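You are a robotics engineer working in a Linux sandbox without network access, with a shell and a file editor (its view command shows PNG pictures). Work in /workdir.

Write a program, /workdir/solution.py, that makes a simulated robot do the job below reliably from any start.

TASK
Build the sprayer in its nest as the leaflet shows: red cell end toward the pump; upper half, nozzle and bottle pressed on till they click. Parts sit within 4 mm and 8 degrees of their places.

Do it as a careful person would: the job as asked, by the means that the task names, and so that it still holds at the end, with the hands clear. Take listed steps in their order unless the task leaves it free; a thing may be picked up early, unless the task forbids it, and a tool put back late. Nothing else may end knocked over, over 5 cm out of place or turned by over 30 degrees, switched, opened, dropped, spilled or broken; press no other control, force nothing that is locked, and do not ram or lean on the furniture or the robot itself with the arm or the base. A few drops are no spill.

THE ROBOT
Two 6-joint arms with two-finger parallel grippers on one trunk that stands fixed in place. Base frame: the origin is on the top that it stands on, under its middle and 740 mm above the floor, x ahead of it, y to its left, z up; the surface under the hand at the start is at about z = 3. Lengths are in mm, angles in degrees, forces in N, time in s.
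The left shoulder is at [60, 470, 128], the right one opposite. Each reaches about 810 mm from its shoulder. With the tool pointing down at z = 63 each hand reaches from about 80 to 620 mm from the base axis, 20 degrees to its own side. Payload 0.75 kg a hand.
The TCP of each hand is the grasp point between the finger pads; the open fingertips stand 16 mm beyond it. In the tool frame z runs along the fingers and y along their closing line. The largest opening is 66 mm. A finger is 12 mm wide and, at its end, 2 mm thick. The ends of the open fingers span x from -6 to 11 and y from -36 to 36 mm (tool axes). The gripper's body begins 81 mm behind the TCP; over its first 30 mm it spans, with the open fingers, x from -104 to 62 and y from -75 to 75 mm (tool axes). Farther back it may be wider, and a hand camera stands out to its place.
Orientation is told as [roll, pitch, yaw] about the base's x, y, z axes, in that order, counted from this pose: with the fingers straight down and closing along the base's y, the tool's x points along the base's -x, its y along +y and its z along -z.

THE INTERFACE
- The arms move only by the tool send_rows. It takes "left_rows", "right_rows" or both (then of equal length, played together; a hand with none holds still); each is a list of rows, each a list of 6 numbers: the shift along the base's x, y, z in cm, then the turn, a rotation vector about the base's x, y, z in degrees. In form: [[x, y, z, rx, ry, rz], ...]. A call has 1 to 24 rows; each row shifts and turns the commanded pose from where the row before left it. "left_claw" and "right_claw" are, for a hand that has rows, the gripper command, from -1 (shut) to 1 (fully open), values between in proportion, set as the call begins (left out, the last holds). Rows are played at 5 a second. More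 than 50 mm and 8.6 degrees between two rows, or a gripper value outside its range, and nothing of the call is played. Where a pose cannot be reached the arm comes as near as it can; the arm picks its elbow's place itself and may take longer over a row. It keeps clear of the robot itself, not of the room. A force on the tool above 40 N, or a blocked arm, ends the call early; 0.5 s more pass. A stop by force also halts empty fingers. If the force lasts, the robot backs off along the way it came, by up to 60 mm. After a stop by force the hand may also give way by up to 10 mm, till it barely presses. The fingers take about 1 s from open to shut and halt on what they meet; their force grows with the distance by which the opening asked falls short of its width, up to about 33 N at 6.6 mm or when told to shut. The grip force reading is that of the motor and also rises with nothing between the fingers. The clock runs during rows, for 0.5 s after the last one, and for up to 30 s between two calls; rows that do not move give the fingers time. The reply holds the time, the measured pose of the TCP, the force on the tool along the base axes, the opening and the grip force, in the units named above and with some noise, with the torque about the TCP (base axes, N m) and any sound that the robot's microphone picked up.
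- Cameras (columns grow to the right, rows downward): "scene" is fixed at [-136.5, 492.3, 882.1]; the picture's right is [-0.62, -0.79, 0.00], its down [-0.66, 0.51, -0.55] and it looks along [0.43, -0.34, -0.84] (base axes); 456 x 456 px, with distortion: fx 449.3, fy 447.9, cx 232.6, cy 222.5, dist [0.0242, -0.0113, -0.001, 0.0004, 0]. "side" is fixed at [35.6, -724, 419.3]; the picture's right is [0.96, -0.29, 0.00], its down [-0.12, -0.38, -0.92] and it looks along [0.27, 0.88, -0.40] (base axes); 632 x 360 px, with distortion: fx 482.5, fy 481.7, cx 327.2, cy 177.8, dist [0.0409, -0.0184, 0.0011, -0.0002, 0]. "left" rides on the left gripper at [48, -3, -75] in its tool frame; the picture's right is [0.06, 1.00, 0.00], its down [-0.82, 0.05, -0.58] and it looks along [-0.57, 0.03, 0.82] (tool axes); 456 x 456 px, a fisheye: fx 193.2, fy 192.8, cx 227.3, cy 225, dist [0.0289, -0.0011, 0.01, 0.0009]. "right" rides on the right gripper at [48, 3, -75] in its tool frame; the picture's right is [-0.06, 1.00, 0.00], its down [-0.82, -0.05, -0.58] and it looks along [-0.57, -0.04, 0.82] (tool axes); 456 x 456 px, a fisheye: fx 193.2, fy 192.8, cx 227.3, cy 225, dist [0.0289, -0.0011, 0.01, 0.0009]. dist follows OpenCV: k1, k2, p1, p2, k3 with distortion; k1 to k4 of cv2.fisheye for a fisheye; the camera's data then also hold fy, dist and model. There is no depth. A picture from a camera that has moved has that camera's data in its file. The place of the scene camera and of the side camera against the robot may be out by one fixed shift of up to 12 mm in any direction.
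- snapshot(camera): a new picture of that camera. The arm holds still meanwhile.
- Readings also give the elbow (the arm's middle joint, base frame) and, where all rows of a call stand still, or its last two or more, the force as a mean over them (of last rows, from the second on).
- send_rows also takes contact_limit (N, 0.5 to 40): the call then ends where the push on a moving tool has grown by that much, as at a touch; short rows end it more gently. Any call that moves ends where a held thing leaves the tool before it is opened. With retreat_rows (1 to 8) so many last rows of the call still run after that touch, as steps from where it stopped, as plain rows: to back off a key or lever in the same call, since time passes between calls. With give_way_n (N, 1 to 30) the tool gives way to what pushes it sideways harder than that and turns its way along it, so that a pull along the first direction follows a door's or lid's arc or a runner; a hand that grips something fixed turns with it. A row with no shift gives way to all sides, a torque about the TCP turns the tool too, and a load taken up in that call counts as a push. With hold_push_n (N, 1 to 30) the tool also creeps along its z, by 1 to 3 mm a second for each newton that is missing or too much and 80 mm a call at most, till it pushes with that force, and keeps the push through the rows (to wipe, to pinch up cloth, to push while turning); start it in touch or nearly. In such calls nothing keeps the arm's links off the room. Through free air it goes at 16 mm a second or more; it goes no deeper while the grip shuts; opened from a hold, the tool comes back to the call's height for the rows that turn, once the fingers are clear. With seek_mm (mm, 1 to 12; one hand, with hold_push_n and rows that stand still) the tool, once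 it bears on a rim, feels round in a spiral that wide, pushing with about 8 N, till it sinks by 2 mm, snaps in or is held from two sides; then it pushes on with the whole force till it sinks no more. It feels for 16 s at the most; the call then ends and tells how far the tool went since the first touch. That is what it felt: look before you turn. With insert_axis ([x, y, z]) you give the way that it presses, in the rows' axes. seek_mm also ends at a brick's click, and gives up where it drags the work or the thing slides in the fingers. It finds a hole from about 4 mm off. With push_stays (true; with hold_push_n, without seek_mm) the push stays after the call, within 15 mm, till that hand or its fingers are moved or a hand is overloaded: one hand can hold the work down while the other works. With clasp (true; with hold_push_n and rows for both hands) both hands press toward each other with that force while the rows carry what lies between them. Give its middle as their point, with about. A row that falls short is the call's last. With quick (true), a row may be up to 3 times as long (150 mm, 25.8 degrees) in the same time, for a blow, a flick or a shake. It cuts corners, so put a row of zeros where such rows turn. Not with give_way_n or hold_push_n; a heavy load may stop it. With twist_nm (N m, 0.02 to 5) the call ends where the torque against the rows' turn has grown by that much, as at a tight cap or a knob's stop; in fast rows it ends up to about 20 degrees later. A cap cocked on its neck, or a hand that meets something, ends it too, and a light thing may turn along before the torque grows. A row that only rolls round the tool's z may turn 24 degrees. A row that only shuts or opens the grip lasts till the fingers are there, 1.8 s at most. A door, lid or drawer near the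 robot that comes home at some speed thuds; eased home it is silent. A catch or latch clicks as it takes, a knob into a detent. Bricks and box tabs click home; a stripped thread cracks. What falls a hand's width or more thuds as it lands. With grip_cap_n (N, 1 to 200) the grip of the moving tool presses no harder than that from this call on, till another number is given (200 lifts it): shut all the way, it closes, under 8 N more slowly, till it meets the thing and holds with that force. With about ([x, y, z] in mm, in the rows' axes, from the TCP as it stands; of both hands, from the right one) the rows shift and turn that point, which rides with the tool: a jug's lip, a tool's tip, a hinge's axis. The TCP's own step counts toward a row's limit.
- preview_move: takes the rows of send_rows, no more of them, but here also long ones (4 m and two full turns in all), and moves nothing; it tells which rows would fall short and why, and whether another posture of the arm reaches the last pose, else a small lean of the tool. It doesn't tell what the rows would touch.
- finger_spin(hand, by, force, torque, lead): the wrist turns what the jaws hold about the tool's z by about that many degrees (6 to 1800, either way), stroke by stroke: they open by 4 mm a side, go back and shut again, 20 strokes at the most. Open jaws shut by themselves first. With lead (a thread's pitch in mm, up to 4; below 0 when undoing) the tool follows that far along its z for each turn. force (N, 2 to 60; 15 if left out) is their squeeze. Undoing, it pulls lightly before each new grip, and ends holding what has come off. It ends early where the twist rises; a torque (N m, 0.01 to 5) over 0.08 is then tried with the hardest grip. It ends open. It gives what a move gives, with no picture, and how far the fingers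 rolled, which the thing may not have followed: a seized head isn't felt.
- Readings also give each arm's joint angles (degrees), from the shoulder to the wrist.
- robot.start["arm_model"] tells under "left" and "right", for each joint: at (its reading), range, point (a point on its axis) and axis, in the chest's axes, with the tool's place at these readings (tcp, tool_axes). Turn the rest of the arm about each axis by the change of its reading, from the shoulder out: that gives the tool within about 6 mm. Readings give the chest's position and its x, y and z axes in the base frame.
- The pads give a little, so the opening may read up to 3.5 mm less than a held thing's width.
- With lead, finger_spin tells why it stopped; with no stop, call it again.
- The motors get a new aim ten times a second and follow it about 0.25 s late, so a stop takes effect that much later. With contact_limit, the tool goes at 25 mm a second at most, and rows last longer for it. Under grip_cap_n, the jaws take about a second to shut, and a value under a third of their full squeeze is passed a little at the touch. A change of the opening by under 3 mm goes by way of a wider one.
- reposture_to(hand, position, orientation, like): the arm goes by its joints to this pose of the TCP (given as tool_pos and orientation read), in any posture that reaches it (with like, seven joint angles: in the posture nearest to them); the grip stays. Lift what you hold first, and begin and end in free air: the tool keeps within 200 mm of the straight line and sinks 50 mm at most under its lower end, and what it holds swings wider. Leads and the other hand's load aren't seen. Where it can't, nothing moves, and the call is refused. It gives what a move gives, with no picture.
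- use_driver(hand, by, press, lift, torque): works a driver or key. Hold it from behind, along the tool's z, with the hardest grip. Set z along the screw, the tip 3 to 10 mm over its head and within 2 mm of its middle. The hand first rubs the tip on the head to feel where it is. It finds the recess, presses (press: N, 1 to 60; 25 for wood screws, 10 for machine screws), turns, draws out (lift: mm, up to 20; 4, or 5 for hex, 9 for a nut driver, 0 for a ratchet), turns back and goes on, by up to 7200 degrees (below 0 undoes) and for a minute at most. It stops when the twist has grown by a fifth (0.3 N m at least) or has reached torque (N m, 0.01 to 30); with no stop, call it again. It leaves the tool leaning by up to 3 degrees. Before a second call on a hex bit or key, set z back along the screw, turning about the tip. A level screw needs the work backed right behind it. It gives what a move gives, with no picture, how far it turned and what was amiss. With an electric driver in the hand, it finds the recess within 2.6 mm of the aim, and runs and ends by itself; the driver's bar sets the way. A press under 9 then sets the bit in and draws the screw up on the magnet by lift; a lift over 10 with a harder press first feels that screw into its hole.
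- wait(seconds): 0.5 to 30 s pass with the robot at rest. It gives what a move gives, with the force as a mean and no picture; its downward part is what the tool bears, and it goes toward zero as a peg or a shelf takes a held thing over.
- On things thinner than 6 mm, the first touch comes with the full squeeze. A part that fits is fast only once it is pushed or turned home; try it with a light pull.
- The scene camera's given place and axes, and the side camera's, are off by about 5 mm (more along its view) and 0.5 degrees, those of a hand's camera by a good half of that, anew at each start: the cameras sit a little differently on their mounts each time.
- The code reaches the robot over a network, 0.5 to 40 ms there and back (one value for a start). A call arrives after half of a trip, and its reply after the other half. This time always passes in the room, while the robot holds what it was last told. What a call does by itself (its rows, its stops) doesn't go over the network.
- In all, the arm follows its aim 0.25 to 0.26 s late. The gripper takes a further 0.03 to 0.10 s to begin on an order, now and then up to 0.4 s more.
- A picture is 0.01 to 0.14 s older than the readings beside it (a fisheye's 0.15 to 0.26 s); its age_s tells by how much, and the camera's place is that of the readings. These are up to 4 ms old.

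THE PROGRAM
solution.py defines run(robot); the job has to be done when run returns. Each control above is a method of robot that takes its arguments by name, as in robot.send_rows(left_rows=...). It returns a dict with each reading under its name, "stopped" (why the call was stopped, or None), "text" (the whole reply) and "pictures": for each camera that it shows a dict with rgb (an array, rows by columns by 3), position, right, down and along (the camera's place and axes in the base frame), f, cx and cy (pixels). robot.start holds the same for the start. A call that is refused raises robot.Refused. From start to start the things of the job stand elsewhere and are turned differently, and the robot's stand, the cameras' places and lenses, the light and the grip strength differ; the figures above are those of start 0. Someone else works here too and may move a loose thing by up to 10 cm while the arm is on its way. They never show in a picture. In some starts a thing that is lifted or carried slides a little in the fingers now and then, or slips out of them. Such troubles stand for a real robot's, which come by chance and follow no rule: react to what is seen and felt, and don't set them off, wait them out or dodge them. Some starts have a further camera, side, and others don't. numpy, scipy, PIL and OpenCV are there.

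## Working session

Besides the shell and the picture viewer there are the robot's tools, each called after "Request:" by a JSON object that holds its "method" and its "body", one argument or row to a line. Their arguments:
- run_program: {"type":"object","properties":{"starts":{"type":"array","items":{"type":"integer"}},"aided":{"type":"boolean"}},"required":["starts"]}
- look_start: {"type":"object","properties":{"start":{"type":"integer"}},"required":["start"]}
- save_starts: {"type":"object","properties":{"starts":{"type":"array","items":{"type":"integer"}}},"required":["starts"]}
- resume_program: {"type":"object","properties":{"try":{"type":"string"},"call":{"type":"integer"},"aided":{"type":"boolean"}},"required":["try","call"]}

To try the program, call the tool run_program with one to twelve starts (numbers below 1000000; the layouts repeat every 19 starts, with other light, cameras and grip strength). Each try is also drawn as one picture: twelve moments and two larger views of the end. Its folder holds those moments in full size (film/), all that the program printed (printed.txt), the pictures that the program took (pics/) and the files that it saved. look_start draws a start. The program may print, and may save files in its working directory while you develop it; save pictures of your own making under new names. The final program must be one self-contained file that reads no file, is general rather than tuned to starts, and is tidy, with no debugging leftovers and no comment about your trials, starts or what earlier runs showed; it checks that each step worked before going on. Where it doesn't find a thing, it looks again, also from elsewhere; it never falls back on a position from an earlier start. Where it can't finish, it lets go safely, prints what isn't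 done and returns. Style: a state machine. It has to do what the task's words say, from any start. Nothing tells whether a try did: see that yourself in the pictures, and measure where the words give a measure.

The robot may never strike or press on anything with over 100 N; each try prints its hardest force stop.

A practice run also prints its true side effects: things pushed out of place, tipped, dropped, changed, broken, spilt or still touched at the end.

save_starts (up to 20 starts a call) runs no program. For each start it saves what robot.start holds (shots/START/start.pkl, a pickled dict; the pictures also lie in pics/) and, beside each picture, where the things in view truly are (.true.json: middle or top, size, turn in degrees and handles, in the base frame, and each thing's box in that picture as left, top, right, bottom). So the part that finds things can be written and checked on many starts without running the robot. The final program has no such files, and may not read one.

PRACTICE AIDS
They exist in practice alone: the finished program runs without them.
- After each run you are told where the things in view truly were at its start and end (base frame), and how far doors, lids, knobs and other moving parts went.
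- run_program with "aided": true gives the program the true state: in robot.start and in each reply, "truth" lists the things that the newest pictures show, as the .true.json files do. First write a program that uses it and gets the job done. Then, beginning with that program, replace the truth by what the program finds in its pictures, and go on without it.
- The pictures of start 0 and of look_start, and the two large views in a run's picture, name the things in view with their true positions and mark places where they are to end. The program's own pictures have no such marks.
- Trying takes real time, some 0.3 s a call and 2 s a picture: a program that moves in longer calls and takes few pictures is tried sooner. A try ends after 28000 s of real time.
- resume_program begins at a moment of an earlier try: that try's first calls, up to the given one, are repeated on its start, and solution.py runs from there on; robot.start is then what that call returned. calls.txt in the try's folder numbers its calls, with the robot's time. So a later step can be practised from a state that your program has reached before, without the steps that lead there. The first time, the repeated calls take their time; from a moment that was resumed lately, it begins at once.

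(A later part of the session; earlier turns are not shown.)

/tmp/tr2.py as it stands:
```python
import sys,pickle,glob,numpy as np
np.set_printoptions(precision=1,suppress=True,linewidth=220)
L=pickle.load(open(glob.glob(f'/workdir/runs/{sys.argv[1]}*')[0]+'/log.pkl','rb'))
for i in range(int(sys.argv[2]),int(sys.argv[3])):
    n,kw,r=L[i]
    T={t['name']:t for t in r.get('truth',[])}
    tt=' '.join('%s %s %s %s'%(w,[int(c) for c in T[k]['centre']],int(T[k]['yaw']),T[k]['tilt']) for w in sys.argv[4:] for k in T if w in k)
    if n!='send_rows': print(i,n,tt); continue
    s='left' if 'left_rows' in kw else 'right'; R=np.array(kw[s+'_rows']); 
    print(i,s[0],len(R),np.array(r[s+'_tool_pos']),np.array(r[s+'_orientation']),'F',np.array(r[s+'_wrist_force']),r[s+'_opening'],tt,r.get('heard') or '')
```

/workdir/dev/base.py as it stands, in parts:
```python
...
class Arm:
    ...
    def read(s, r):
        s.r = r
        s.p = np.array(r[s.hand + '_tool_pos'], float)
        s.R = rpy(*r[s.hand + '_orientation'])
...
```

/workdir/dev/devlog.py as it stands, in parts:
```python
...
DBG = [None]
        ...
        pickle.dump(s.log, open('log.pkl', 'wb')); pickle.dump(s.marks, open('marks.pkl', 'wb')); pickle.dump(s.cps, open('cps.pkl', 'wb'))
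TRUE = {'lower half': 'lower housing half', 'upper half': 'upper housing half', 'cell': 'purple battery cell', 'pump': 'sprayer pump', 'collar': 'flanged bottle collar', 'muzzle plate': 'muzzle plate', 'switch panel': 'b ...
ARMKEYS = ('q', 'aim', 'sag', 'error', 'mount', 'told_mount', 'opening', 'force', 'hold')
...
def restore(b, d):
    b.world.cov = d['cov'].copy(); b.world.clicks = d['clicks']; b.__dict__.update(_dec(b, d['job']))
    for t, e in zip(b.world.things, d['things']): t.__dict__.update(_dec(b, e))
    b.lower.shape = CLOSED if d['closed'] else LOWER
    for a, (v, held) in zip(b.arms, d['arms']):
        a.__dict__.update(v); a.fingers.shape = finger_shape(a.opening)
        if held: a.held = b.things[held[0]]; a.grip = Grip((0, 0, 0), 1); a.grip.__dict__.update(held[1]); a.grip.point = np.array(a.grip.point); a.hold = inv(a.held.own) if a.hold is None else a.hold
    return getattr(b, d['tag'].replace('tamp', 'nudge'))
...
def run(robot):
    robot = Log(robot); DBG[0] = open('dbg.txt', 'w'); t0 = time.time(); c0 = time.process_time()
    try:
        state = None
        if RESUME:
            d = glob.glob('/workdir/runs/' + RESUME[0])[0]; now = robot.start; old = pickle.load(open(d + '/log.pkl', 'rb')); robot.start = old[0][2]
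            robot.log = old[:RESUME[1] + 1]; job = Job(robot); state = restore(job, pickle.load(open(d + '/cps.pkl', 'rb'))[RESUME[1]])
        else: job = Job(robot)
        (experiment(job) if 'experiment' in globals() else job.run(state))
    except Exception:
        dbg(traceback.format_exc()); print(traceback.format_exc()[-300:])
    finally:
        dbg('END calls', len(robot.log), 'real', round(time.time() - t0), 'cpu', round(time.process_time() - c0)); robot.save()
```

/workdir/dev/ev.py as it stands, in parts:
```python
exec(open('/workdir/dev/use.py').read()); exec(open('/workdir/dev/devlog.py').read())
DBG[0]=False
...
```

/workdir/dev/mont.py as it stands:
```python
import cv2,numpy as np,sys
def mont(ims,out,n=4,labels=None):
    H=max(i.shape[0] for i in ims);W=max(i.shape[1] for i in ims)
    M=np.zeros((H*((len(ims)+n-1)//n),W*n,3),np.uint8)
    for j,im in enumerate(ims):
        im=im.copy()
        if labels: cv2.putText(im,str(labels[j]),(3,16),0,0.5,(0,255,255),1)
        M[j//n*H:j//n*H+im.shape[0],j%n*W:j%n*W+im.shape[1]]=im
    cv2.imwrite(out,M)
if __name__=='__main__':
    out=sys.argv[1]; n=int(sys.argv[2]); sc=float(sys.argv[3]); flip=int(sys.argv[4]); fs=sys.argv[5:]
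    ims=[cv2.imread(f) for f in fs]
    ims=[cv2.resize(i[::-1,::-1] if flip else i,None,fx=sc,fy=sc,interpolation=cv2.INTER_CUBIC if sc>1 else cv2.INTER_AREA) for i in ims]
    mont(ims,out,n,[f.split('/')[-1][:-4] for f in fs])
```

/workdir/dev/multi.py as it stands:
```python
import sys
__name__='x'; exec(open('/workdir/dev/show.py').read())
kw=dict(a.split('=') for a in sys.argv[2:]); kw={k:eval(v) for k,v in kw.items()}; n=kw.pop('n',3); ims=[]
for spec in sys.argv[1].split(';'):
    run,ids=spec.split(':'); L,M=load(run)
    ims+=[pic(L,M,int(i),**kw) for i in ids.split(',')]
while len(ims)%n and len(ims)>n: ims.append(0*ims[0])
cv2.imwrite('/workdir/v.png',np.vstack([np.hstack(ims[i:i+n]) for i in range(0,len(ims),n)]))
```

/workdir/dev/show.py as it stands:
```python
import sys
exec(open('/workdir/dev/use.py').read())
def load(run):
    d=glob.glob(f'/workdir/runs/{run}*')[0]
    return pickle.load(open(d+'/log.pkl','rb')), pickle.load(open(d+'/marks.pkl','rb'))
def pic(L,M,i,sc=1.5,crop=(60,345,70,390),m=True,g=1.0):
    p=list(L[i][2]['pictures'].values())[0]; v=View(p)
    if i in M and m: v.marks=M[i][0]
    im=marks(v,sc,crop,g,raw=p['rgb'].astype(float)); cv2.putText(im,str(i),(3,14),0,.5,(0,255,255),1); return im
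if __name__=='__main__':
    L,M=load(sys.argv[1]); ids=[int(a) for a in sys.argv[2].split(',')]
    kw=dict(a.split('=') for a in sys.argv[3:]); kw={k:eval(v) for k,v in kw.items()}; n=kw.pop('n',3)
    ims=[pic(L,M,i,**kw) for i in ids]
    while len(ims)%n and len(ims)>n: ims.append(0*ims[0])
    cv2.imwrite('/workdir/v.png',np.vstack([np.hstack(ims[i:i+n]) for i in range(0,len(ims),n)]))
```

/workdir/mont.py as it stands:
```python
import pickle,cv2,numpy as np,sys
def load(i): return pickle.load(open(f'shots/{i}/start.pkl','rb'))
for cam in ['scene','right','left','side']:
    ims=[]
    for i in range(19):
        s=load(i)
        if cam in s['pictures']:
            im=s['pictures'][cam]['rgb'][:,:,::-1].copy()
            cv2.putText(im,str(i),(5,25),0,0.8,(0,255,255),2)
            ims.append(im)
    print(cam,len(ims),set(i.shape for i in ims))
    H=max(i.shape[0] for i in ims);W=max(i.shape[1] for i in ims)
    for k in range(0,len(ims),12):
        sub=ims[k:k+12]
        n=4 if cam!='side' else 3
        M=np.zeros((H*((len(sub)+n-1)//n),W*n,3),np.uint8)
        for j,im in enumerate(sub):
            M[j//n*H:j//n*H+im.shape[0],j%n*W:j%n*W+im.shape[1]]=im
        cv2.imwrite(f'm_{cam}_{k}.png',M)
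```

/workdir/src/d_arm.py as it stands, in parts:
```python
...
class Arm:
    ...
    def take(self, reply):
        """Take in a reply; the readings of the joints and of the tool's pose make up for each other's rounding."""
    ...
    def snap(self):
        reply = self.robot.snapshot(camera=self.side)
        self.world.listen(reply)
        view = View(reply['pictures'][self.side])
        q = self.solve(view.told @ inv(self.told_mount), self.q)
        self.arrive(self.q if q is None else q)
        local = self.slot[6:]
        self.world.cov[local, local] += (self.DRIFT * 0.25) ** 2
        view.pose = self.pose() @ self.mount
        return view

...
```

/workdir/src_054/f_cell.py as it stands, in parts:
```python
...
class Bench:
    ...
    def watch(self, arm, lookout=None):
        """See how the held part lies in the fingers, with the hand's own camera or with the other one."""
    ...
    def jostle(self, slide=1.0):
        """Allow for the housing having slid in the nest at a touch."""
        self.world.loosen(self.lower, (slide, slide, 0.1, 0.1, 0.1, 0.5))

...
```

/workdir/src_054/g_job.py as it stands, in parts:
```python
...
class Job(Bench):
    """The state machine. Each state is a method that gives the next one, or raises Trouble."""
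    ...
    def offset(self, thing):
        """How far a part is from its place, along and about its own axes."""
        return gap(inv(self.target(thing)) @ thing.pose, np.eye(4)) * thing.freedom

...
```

```bash
cd /workdir && cat dev/use.py; cat > dev/replay_slot.py <<'E'
# offline: feed logged replies of slot states through the filter; compare estimate with truth
import re,sys
src=''.join(open(f).read() for f in sorted(__import__('glob').glob('/workdir/src/[a-h]_*.py')))
for a in sys.argv[3:]:
    o,n=a.split('=>'); assert o in src; src=src.replace(o,n)
exec(src); exec(open('/workdir/dev/devlog.py').read()); DBG[0]=False
N={'collar':('flanged bottle collar',(-25.5,-57.9)),'muzzle plate':('muzzle plate',(0,-99)),'switch panel':('black-keyed switch panel',(0,95))}
name=sys.argv[2]; E=[]
class R:
    Refused=KeyError; log=[0]
    def note(s,v): pass
    def snapshot(s,camera): return s.cur
for d in sorted(glob.glob('/workdir/runs/'+sys.argv[1])):
    L=pickle.load(open(d+'/log.pkl','rb')); C=pickle.load(open(d+'/cps.pkl','rb')); ks=sorted(C)
    k=next((k for k in ks if C[k]['tag']=='slot' and any(h and h[0]==name for _,h in C[k]['arms'])),None)
    if k is None: continue
    end=next(j for j in ks if j>k); r=R(); r.start=L[0][2]; b=Job(r); restore(b,C[k]); arm=b.arm; o=[]; low=False
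    for i in range(k+1,end+1):
        n,kw,rep=L[i]
        if n=='snapshot':
            r.cur=rep
            if low: b.jostle(); low=False
            try: b.watch(arm)
            except Trouble: pass
            T={t['name']:t for t in rep['truth']}; h=T['lower housing half']; a=math.radians(h['yaw']+90); M=np.array([[math.cos(a),-math.sin(a)],[math.sin(a),math.cos(a)]])
            rel=M.T@(np.array(T[N[name][0]]['centre'][:2])-h['centre'][:2])-[58.5,0]-N[name][1]
            ax=0 if name=='collar' else 1; e=b.offset(b.thing)[ax]-rel[ax]; o.append(e)
        else:
            arm.take(rep); low|=arm.force[2]>6
    print(d[-11:],np.array(o).round(1)); E+=o[2:]
E=np.array(E); print('n',len(E),'mean',E.mean().round(2),'std',E.std().round(2),'>2',(abs(E)>2).mean().round(2))
E
python dev/replay_slot.py "05[14]_*" "muzzle plate" > /tmp/a.txt & python dev/replay_slot.py "05[14]_*" "muzzle plate" "1.2 if other is not thing=>3.0 if other is not thing" > /tmp/b.txt; wait; paste /tmp/a.txt /tmp/b.txt | cut -c1-200
```

```text
import sys,pickle,glob,os
sys.path.insert(0,'/workdir/dev')
for f in sorted(glob.glob('/workdir/'+os.environ.get('SRC','src')+'/[a-h]_*.py')): exec(compile(open(f).read(),f,'exec'))
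from mont import mont
np.set_printoptions(precision=2,suppress=True,linewidth=180)
class Fake:
    def __init__(s,start): s.start=start
def marks(view,sc=2,crop=(0,350,0,456),g=1.0,raw=None):
    im=cv2.resize(np.clip((view.rgb if raw is None else raw)[:,:,::-1]*g,0,255).astype(np.uint8),None,fx=sc,fy=sc,interpolation=cv2.INTER_CUBIC)
    for px,m in getattr(view,'marks',[]):
        for (x,y),e in zip((px+.5)*sc-.5,m):
            cv2.circle(im,(int(round(x)),int(round(y))),1,(0,255,0) if abs(e)<1 else (0,0,255),-1)
    return np.ascontiguousarray(im[int(crop[0]*sc):int(crop[1]*sc),int(crop[2]*sc):int(crop[3]*sc)][::-1,::-1])
def session(*runs):
    out=[]
    for run in runs:
        d=glob.glob(f'/workdir/runs/{run:03d}_*')[0]; L=pickle.load(open(d+'/log.pkl','rb'))
        for tag,side,i,pose,mount,op in pickle.load(open(d+'/shots.pkl','rb')):
            p=L[i][2]['pictures'][side]; v=View(p); v.raw=p['rgb']; v.pose=pose; v.prior=pose.copy(); v.tag=tag; v.id=f'{run}.{i}'; v.mount=mount; v.opening=op; out.append(v)
    return out
def crop(v,centre,half,size=300,g=1.0,up=(0,0,1),fn=None):
    """perspective crop looking at centre, half = mm"""
    eye=v.pose[:3,3]; d=unit(np.asarray(centre,float)-eye); up=np.array(up,float)
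    if abs(d@up)>0.95: up=np.array([1.,0,0])
    r=unit(np.cross(d,up)); u=np.cross(r,d); s=(np.arange(size)+.5)/size*2*half-half
    P=np.asarray(centre,float)+s[None,:,None]*r-s[:,None,None]*u
    im=cv2.remap(v.raw,v.pixels(P).astype(np.float32),None,cv2.INTER_CUBIC); im=np.ascontiguousarray(np.clip(im[:,:,::-1]*g,0,255).astype(np.uint8))
    if fn is not None:
        Q=fn(v)-eye; Q=Q/(Q@d)[:,None]*norm(centre-eye)
        for x,y in np.c_[Q@r+half,half-Q@u]*size/2/half-.5:
            if 0<=x<size-1 and 0<=y<size-1: im[int(round(y)),int(round(x))]=(0,0,255)
    return im
def ortho(v,F,x0,x1,y0,y1,res,g=1.0):
    xs=x1-(np.arange(int((x1-x0)*res))+.5)/res; ys=y1-(np.arange(int((y1-y0)*res))+.5)/res
    X,Y=np.meshgrid(xs,ys,indexing='ij'); P=carry(F,np.stack([X,Y,0*X],-1))
    return np.clip(cv2.remap(v.raw,v.pixels(P).astype(np.float32),None,cv2.INTER_CUBIC)*g,0,255).astype(np.uint8)
from vis0 import grid
051_start74 [0.7 0.8 0.4 0.1 0.  0.5]	051_start74 [0.7 0.8 2.5 0.2 0.1 0.5]
051_start79 [1.  0.7 0.1 0.4 0.8 0.2 0.2 0.9]	051_start79 [1.4 0.9 0.1 0.4 0.8 0.2 0.2 0. ]
051_start80 [-0.4 -0.1  0.3  0.3]	051_start80 [-0.4 -0.1  0.6  0.3]
051_start81 [ 1.2  0.6  0.4  0.4 -0.   0.1]	051_start81 [ 1.2  0.6  2.8  0.4  0.1 -0. ]
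051_start82 [-0.4 -0.4  2.5  0.5  0.8  0.7  1.  -0.5  0.2  1.1  0.9 -0.9  0.4  1. ]	051_start82 [-0.5 -0.5  2.4  2.4  2.7  0.7  0.7 -1.6  0.5  1.1  0.7 -1.1 -2.2  0.8]
051_start84 [0.9 0.3 1.  0.2]	051_start84 [1.  0.3 1.4 0.9]
051_start85 [ 1.3  0.6  0.6  0.  -1.7 -1.8 -3.2 -2.4 -2.7  1.7]	051_start85 [ 1.2  0.6  0.8 -0.5 -1.3  0.3 -0.2  0.1  0.2  1.8]
051_start86 [-0.3 -0.3  0.   0.   0.9  1.  -0.4  0.2]	051_start86 [-0.3 -0.3  1.6 -0.1  0.7  0.5 -1.4 -2.8]
051_start87 [ 0.1 -0.6  0.8  1.1  0.6 -0.2  0.5  0.1  0.1 -0.3 -0.5  0.5  1.   0.8  1.1]	051_start87 [ 0.1 -0.6  0.8  1.1  0.6 -0.1  0.4  0.1 -0.  -0.3 -0.5  0.6  0.6  0.9  1.1]
051_start88 [0.7 0.5 0.4 0.2]	051_start88 [ 0.8  0.5 -0.5 -2. ]
051_start89 [ 0.7  0.5  0.4 -1.7  0.4 -1.3]	051_start89 [ 0.8  0.5  0.8 -0.4  0.8  1.6]
54_start101 [ 0.7  1.  -0.1 -0.2 -0.2 -0.3  0.5  0.4  0.5  0. ]	54_start101 [ 0.9  1.1  0.3 -0.2 -1.7 -0.5  0.4 -0.6 -0.7 -1.3]
54_start102 [-0.3  0.4  0.3 -0.6]	54_start102 [-0.3  0.3  0.3 -0.6]
54_start104 [-0.1 -0.2  1.5  0.9  0.5  0.2]	54_start104 [-0.2 -0.2  0.3 -0.2 -1.2 -1.6]
54_start106 [0.6 0.1 0.7 0.6 0.1 0.1]	54_start106 [0.5 0.1 0.6 0.6 0.  0.2]
054_start90 [ 0.8  1.3 -0.5 -0.4]	054_start90 [ 0.9  1.4  1.8 -0.4]
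054_start91 [0.4 0.  0.3 1.4 1.4 0.2]	054_start91 [0.4 0.1 0.3 1.4 1.4 0.8]
054_start92 [1.  1.  3.  3.3 3.9 5.5 5.6 5.1 5.1 5.  5.8 5.6]	054_start92 [1.  1.  3.3 3.4 3.8 5.4 5.5 5.  5.  5.3 5.9 5.8]
054_start93 [0.5 0.8 1.5 0.7]	054_start93 [0.5 0.8 1.4 0.7]
054_start94 [ 0.9  0.8  0.   0.8 -0.4  0.1  0.8  0.1]	054_start94 [ 0.9  0.9 -0.6 -0.7 -2.2 -1.9 -1.3 -2.4]
054_start95 [ 0.9  1.   1.2  1.3  1.1  0.9 -1.  -0.9  1.1  1.1  1.4  1.1]	054_start95 [ 0.9  1.   1.5  1.3  1.1  0.8 -1.2 -1.1 -2.  -1.8 -1.4 -2. ]
054_start96 [ 1.   0.   3.4 -0.2 -0.1 -0.4 -0.5 -0.1 -0.5  0.3]	054_start96 [ 1.  -0.   3.4  1.1  0.4  0.  -0.2  0.3 -0.4  0.5]
054_start98 [ 0.6  0.6  0.8  0.2  0.8  0.8  0.4 -0.7 -0.4 -0.2  0.4  0.7  0.9]	054_start98 [ 0.7  0.6  0.9  0.1  0.5  0.5 -1.3 -1.7 -1.8 -1.3 -1.6 -1.  -1. ]
n 134 mean 0.61 std 1.48 >2 0.11	n 134 mean 0.43 std 1.7 >2 0.16
```

```bash
cd /workdir && python /tmp/tr2.py 051_start81 252 273 lower muzzle | cut -c1-150; diff <(sed -n '/def tap/,/def bring/p' src_054/g_job.py) <(sed -n '/def tap/,/def bring/p' src_051/g_job.py 2>/dev/null) | head; ls -d src_*
```

```text
252 snapshot lower [334, 31, 18] -90 0 muzzle [396, -65, 35] 0 91
253 r 2 [393.7 -58.1  51.9] [  1.6   2.7 178.2] F [-6.2 -7.8 -1. ] 4.2 lower [334, 31, 18] -90 0 muzzle [394, -64, 30] 0 91 
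254 r 2 [394.9 -57.   53.6] [  1.4   3.1 178.6] F [-0.3  0.3 -4.9] 4.2 lower [334, 32, 18] -90 0 muzzle [395, -62, 32] 0 92 
255 r 2 [395.9 -55.7  56.7] [  0.8   3.5 178.7] F [ 7.3  8.4 -1.2] 4.2 lower [334, 33, 19] -89 1 muzzle [396, -61, 35] 1 92 
256 r 2 [395.5 -56.4  56. ] [  1.1   3.5 178.3] F [-2.2 -3.3  1.2] 4.2 lower [333, 32, 18] -89 0 muzzle [396, -62, 34] 0 92 
257 r 3 [395.9 -56.2  55.6] [  1.    3.5 178.2] F [0.9 1.3 3.5] 4.2 lower [334, 32, 18] -89 0 muzzle [396, -62, 34] 0 92 
258 r 3 [394.2 -56.1  51.5] [  1.5   3.2 178.4] F [-3.9 -5.1  2.3] 4.2 lower [334, 32, 18] -89 0 muzzle [394, -62, 30] 0 91 
259 r 3 [394.2 -56.1  51.5] [  1.5   3.2 178.4] F [-5.1 -7.3  4.2] 4.2 lower [334, 32, 18] -89 0 muzzle [394, -62, 30] 0 91 
260 r 3 [394.3 -55.9  51.4] [  1.4   3.2 178.4] F [-0.6  0.  10.2] 4.2 lower [334, 32, 18] -89 0 muzzle [395, -62, 29] 0 91 
261 r 3 [393.7 -56.5  59.4] [  1.4   3.1 178.2] F [ 2.5  2.9 -3.5] 4.2 lower [333, 32, 18] -89 0 muzzle [394, -62, 38] 0 91 
262 r 3 [394.1 -62.1  58.4] [  1.5   3.3 178.2] F [ 7.9  9.9 -0.5] 4.2 lower [333, 32, 18] -89 0 muzzle [395, -68, 37] 0 91 
263 snapshot lower [333, 32, 18] -89 0 muzzle [395, -68, 37] 0 91
264 r 2 [394.3 -60.8  52.7] [  1.4   3.1 178.9] F [-1.5 -1.8  1.9] 4.2 lower [333, 32, 18] -89 0 muzzle [395, -66, 31] 1 92 
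265 r 2 [395.7 -57.8  56.6] [  0.3   3.6 179.2] F [ 7.2  9.9 -0.2] 4.2 lower [334, 32, 18] -89 0 muzzle [396, -63, 35] 1 93 
266 r 3 [395.9 -58.   56.6] [  0.3   3.6 179.3] F [-0.7 -2.5  0.8] 4.2 lower [334, 32, 18] -89 0 muzzle [396, -63, 35] 1 93 
267 r 3 [396.2 -57.6  56.4] [  0.2   3.7 179.3] F [-1.2  0.4  2. ] 4.2 lower [334, 32, 18] -89 0 muzzle [397, -63, 34] 1 93 
268 r 3 [394.8 -57.8  53.6] [  0.5   3.5 179.2] F [-3.9 -3.3  1.1] 4.2 lower [334, 32, 18] -89 0 muzzle [395, -63, 32] 1 92 
269 r 3 [394.1 -57.8  51.4] [  0.8   3.3 179.4] F [-6.6 -6.3  0.8] 4.2 lower [334, 32, 18] -89 0 muzzle [395, -63, 29] 1 92 
270 r 3 [394.1 -57.8  51.3] [  0.8   3.3 179.4] F [-2.7 -0.9  6.2] 4.2 lower [334, 32, 18] -89 0 muzzle [395, -63, 29] 1 92 
271 r 3 [394.1 -57.7  51.3] [  0.7   3.3 179.3] F [-1.2 -1.3  8.1] 4.2 lower [334, 32, 18] -89 0 muzzle [395, -63, 29] 1 92 
272 snapshot lower [334, 32, 18] -89 0 muzzle [395, -63, 29] 1 92
src_044
src_046
src_048
src_049
src_050
src_051
src_054
```

```bash
cd /workdir && sed -e 's/^            arm.take(rep); low|=arm.force\[2\]>6/            arm.take(rep); low|=arm.force[2]>6\n        T={t["name"]:t for t in rep["truth"]}; print(i,n[:4],b.offset(b.thing).round(1),gap(moved(b.holding(0,np.zeros(3)),arm.sweep(7)),arm.pose()).round(1),arm.sweep(7).round(1),np.array(T["muzzle plate"]["centre"])-T["lower housing half"]["centre"]-[58.5,-99,10])/' dev/replay_slot.py > /tmp/rs.py; python /tmp/rs.py "054_start91" "muzzle plate" | sed -n 1,32p
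```

```text
251 send [-2.8  1.4 31.3  0.   0.3  0.2] [  3.   -0.7 -24.3   0.7  -0.7  -0.2] [ 0.4  0.6  7.   0.7 -0.4 -0. ] [-0.5  2.  29. ]
252 snap [-2.5  2.4 31.  -0.  -0.3  0.1] [  3.   -1.7 -23.9   0.8  -0.1  -0.1] [ 0.4  0.6  7.   0.7 -0.4 -0. ] [-0.5  2.  29. ]
253 send [ 0.7 -0.2 18.1 -0.2 -0.  -0.1] [ -0.2   0.9 -11.1   1.   -0.4   0.1] [ 0.5  0.8  7.   0.7 -0.4 -0. ] [ 2.5  1.  17. ]
254 send [-0.3  3.   7.9 -0.4  0.2  0. ] [ 0.8 -2.2 -0.9  1.2 -0.6 -0. ] [ 0.5  0.9  7.   0.7 -0.4 -0. ] [1.5 4.  6. ]
255 snap [-0.3  4.   7.6 -0.6 -0.1 -0. ] [ 0.9 -3.3 -0.6  1.4 -0.3  0.1] [ 0.5  0.9  7.   0.7 -0.4 -0. ] [1.5 4.  6. ]
256 send [-0.2  3.1  7.9 -0.4 -0.1 -0. ] [ 0.8 -2.4 -0.8  1.2 -0.3  0. ] [ 0.5  0.9  7.   0.7 -0.4 -0. ] [1.5 4.  6. ]
257 send [ 1.1  6.   7.6  0.3 -0.5  0.1] [-0.4 -5.  -0.6  0.5  0.1 -0.1] [ 0.5  0.9  7.   0.7 -0.4 -0. ] [3.5 5.  6. ]
258 send [ 1.   6.   7.6  0.2 -0.5  0.1] [-0.3 -5.  -0.6  0.5  0.  -0.1] [ 0.5  0.9  7.   0.7 -0.4 -0. ] [3.5 5.  6. ]
259 send [-0.2  5.8  7.6  0.2 -0.1 -0.3] [ 0.9 -4.8 -0.6  0.6 -0.3  0.3] [ 0.5  0.9  7.   0.7 -0.4 -0. ] [1.5 5.  6. ]
260 send [-1.1  5.3  5.1 -0.2  0.1 -0.3] [ 1.7 -4.4  1.9  0.9 -0.5  0.3] [ 0.5  1.   7.   0.7 -0.4 -0. ] [1.5 4.  4. ]
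261 send [-1.1  5.8  5.  -0.1  0.  -0.4] [ 1.7 -4.9  2.   0.8 -0.5  0.4] [ 0.5  1.   7.   0.7 -0.4 -0. ] [1.5 5.  4. ]
262 send [-1.1  5.3  2.9 -0.4  0.1 -0.4] [ 1.6 -4.5  4.1  1.1 -0.5  0.4] [ 0.6  1.   7.   0.7 -0.4 -0. ] [2.5 4.  2. ]
263 send [-1.   5.4  2.8 -0.3  0.1 -0.4] [ 1.5 -4.6  4.2  1.1 -0.5  0.4] [ 0.6  1.   7.   0.7 -0.4 -0. ] [2.5 5.  2. ]
264 send [-0.9  5.7  2.7 -0.4  0.1 -0.5] [ 1.4 -4.9  4.3  1.1 -0.5  0.5] [ 0.6  1.   7.   0.7 -0.4 -0. ] [2.5 5.  2. ]
265 send [-1.2  5.2 12.  -0.7  0.3 -0.4] [ 1.7 -4.5 -5.   1.4 -0.7  0.4] [ 0.5  0.9  7.   0.7 -0.4 -0. ] [ 1.5  4.  11. ]
266 send [-0.4  1.1 12.  -0.1 -0.  -0.1] [ 1.  -0.2 -4.9  0.9 -0.4  0.1] [ 0.5  0.9  7.   0.7 -0.4 -0. ] [ 2.5  0.  11. ]
267 snap [ 0.3  0.3 11.7 -0.1 -0.3 -0.6] [ 0.3  0.6 -4.7  0.8 -0.1  0.6] [ 0.5  0.9  7.   0.7 -0.4 -0. ] [ 2.5  0.  11. ]
268 send [-1.2 -3.1  4.6 -0.3  0.2 -0.3] [ 1.6  4.   2.4  1.1 -0.6  0.3] [ 0.6  1.   7.   0.7 -0.4 -0. ] [ 1.5 -2.   3. ]
269 send [ 0.4 -0.1  7.2  0.7 -0.2  0.1] [ 0.2  1.3 -0.2  0.1 -0.2 -0.1] [ 0.5  0.9  7.   0.7 -0.4 -0. ] [3.5 1.  6. ]
270 send [-0.1  0.8  7.4  0.9 -0.1  0.1] [ 0.7  0.5 -0.4 -0.2 -0.4 -0.1] [ 0.5  0.9  7.   0.7 -0.4 -0. ] [2.5 2.  6. ]
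271 send [ 0.6  2.1  7.8  1.2 -0.3 -0.1] [ 0.1 -0.7 -0.8 -0.5 -0.2  0.1] [ 0.5  0.9  7.   0.7 -0.4 -0. ] [3.5 3.  7. ]
272 send [ 1.8  1.4  8.4  1.1 -0.6 -0. ] [-1.  -0.1 -1.4 -0.4  0.2  0. ] [ 0.5  0.9  7.   0.7 -0.4 -0. ] [4.5 2.  7. ]
273 send [-0.3  1.3  8.9  1.1 -0.1 -0.3] [ 0.9  0.  -1.8 -0.3 -0.4  0.3] [ 0.5  0.9  7.   0.7 -0.4 -0. ] [2.5 2.  8. ]
274 send [ 0.7  1.8  7.7  1.2 -0.3  0. ] [-0.  -0.5 -0.6 -0.4 -0.1 -0. ] [ 0.5  0.9  7.   0.7 -0.4 -0. ] [3.5 3.  6. ]
275 send [ 1.   2.3  5.5  1.1 -0.3  0.1] [-0.3 -0.9  1.6 -0.4 -0.1 -0.1] [ 0.5  0.9  7.   0.7 -0.4 -0. ] [2.5 3.  4. ]
276 send [ 0.8  2.6  4.7  1.2 -0.3  0.2] [-0.1 -1.2  2.4 -0.5 -0.1 -0.2] [ 0.6  1.   7.   0.7 -0.4 -0. ] [2.5 4.  3. ]
277 send [ 0.1  2.4  3.   1.  -0.2  0.3] [ 0.5 -1.1  4.  -0.2 -0.2 -0.3] [ 0.6  1.   7.   0.7 -0.4 -0. ] [2.5 3.  2. ]
278 send [ 0.2  2.4  2.9  1.  -0.2  0.3] [ 0.5 -1.1  4.2 -0.3 -0.2 -0.3] [ 0.6  1.   7.   0.7 -0.4 -0. ] [2.5 3.  1. ]
279 snap [-0.5  3.3  2.9  0.8 -0.5  0.3] [ 1.3 -2.   4.1 -0.1  0.1 -0.3] [ 0.6  1.   7.   0.7 -0.4 -0. ] [2.5 3.  1. ]
280 send [-0.1 -0.7 10.   0.3 -0.4  0. ] [ 0.8  1.7 -3.   0.4 -0.  -0. ] [ 0.5  0.9  7.   0.7 -0.4 -0. ] [2.5 1.  9. ]
281 send [ 1.3 -2.  10.3  0.3 -0.2  0. ] [-0.7  3.  -3.3  0.4 -0.2 -0. ] [ 0.5  0.9  7.   0.7 -0.4 -0. ] [ 3.5 -1.   9. ]
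282 snap [ 1.6 -0.7 10.  -0.  -0.5  0.2] [-0.9  1.5 -3.   0.8  0.1 -0.2] [ 0.5  0.9  7.   0.7 -0.4 -0. ] [ 3.5 -1.   9. ]
```

```bash
cd /workdir && for n in "muzzle plate" collar "switch panel"; do python dev/taps2.py "05[014]*_*" "$n" 0 > /tmp/o.txt; python - <<'E'
import re,numpy as np
np.set_printoptions(precision=2,suppress=True,linewidth=200)
R=[]
for l in open('/tmp/o.txt'):
    m=re.match(r'(\S+) (\d+) n(\d) felt +(\S+) sunk +(\S+) est \[(.*?)\] true \[(.*?)\] z(\d+) tilt (\d+) ?(\w*)',l)
    if m: R.append((int(m[3]),float(m[4]),*np.array(m[6].split(),float)[:3],*np.array(m[7].split(),float),int(m[8])-28,m[10]=='ACCEPT'))
R=np.array(R); A=R[R[:,0]==0]; I=R[(R[:,7]<=0)&(R[:,8]>0)]; F=A[A[:,7]>=1]
print('first est',A[:,2:5].mean(0),A[:,2:5].std(0),'in groove est',I[:,2:5].mean(0),I[:,2:5].std(0),'true',I[:,5:7].mean(0),'missed est',F[:,2:4].T.round(1))
E
done
```

```text
first est [-0.12  0.74  3.09] [0.68 1.53 2.47] in groove est [-0.45 -0.19  1.18] [0.38 0.77 0.78] true [ 0.58 -0.2 ] missed est [[-0.5 -0.   0.2 -0.7 -0.5 -0.1  0.4 -0.1 -0.3  0.2  0.1  0.1 -0.1 -1.3 -0.5 -0.1  0.  -0.  -0.1  0.5  0.6  1.2  2.2  1.2  0.6]
 [ 1.7  2.6  2.9  3.6  2.   2.9  2.4  2.6  1.2 -0.5  0.6  2.7 -2.1  2.5  3.3  2.3  0.4  1.8  0.1 -0.2 -0.7 -0.9  2.8  3.2  4. ]]
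first est [0.48 0.14 1.23] [0.9  0.32 1.35] in groove est [-0.05  0.09  0.44] [0.39 0.35 0.37] true [-0.54 -0.16] missed est [[1.5 2.3 2.  1.8 1.7 2.3 2.  1.5 1.7]
 [0.4 0.3 0.4 0.3 0.4 0.4 0.2 0.3 0.3]]
first est [ 0.09 -0.5   0.79] [0.68 0.91 1.24] in groove est [ 0.06 -0.34  0.31] [0.72 0.59 0.88] true [ 0.91 -1.53] missed est [[-0.1 -0.2  0.1  0.1 -0.2  0.9 -0.2]
 [-2.5 -2.3  1.  -2.9 -1.1  0.1  1.3]]
```

```bash
cd /workdir && awk '/STATE fetch collar/{f=1} f' runs/054_start96/dbg.txt | grep -v "settle\|touch" | cut -c1-130 | head -42
```

```text
STATE fetch collar call 191
   plan collar 0.3 right [0 0 7] 6 lean 0 roll 0.0
   look 193 r nest 0.87/0.41 lower half 0.51/0.36 collar 0.98/1.00
   look 195 r nest 0.80/0.32 collar 0.96/1.00
   gripped collar 21.7 [-0.2  1.  -0.  -0.2  0.1  0.3]
   look 200 r nest 0.87/0.33 collar 0.93/0.60
STATE slot collar call 200
   widened lower half 0 [0.51 0.38] [0.74 0.39]
   look 202 r nest 0.95/0.35 lower half 0.74/0.39 collar 0.35/0.60
SETBACK the collar does not lie in the fingers as it should
STATE recover collar call 202
STATE slot collar call 204
   look 206 r nest 0.97/0.34 lower half 0.75/0.38 collar 0.42/0.60
SETBACK the collar does not lie in the fingers as it should
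STATE recover collar call 206
STATE slot collar call 208
   look 210 r nest 0.96/0.34 lower half 0.65/0.39 collar 0.42/0.60
SETBACK the collar does not lie in the fingers as it should
STATE recover collar call 210
STATE park collar call 212
   look 214 r nest 0.93/0.31 lower half 0.70/0.42 collar 0.72/0.60
STATE choose collar call 223
STATE fetch collar call 223
   plan collar 0.1 right [0 0 7] 6 lean 0 roll 0.0
   widened collar 0 [0.11 1.  ] [0.64 1.  ]
   look 225 r nest 0.88/0.36 lower half 0.52/0.54 collar 0.64/1.00
   look 227 r nest 0.78/0.28 lower half 0.61/0.51 collar 0.61/1.00
   gripped collar 21.4 [ 0.5  0.   0.5  0.1 -0.3  0. ]
   look 235 r nest 0.94/0.33 lower half 0.66/0.46 collar 0.86/0.59
STATE slot collar call 235
   look 237 r nest 0.96/0.33 lower half 0.73/0.39 collar 0.42/0.58
SETBACK the collar does not lie in the fingers as it should
STATE recover collar call 237
STATE slot collar call 239
   look 241 r nest 0.95/0.33 lower half 0.69/0.40 collar 0.42/0.59
SETBACK the collar does not lie in the fingers as it should
STATE recover collar call 241
STATE slot collar call 243
   look 245 r nest 0.98/0.33 lower half 0.70/0.37 collar 0.49/0.59
   look 248 r nest 0.99/0.31 lower half 0.63/0.38 collar 0.79/0.60
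   look 257 r nest 0.98/0.32 lower half 0.71/0.39 collar 0.76/0.59
   look 266 r nest 0.98/0.31 lower half 0.75/0.42 collar 0.59/0.57
```

```bash
cd /workdir && python dev/multi.py "054_start96:200,202,225,248" sc=2.6 n=4 "crop=(110,290,140,310)"
```

```text
(no output)
```

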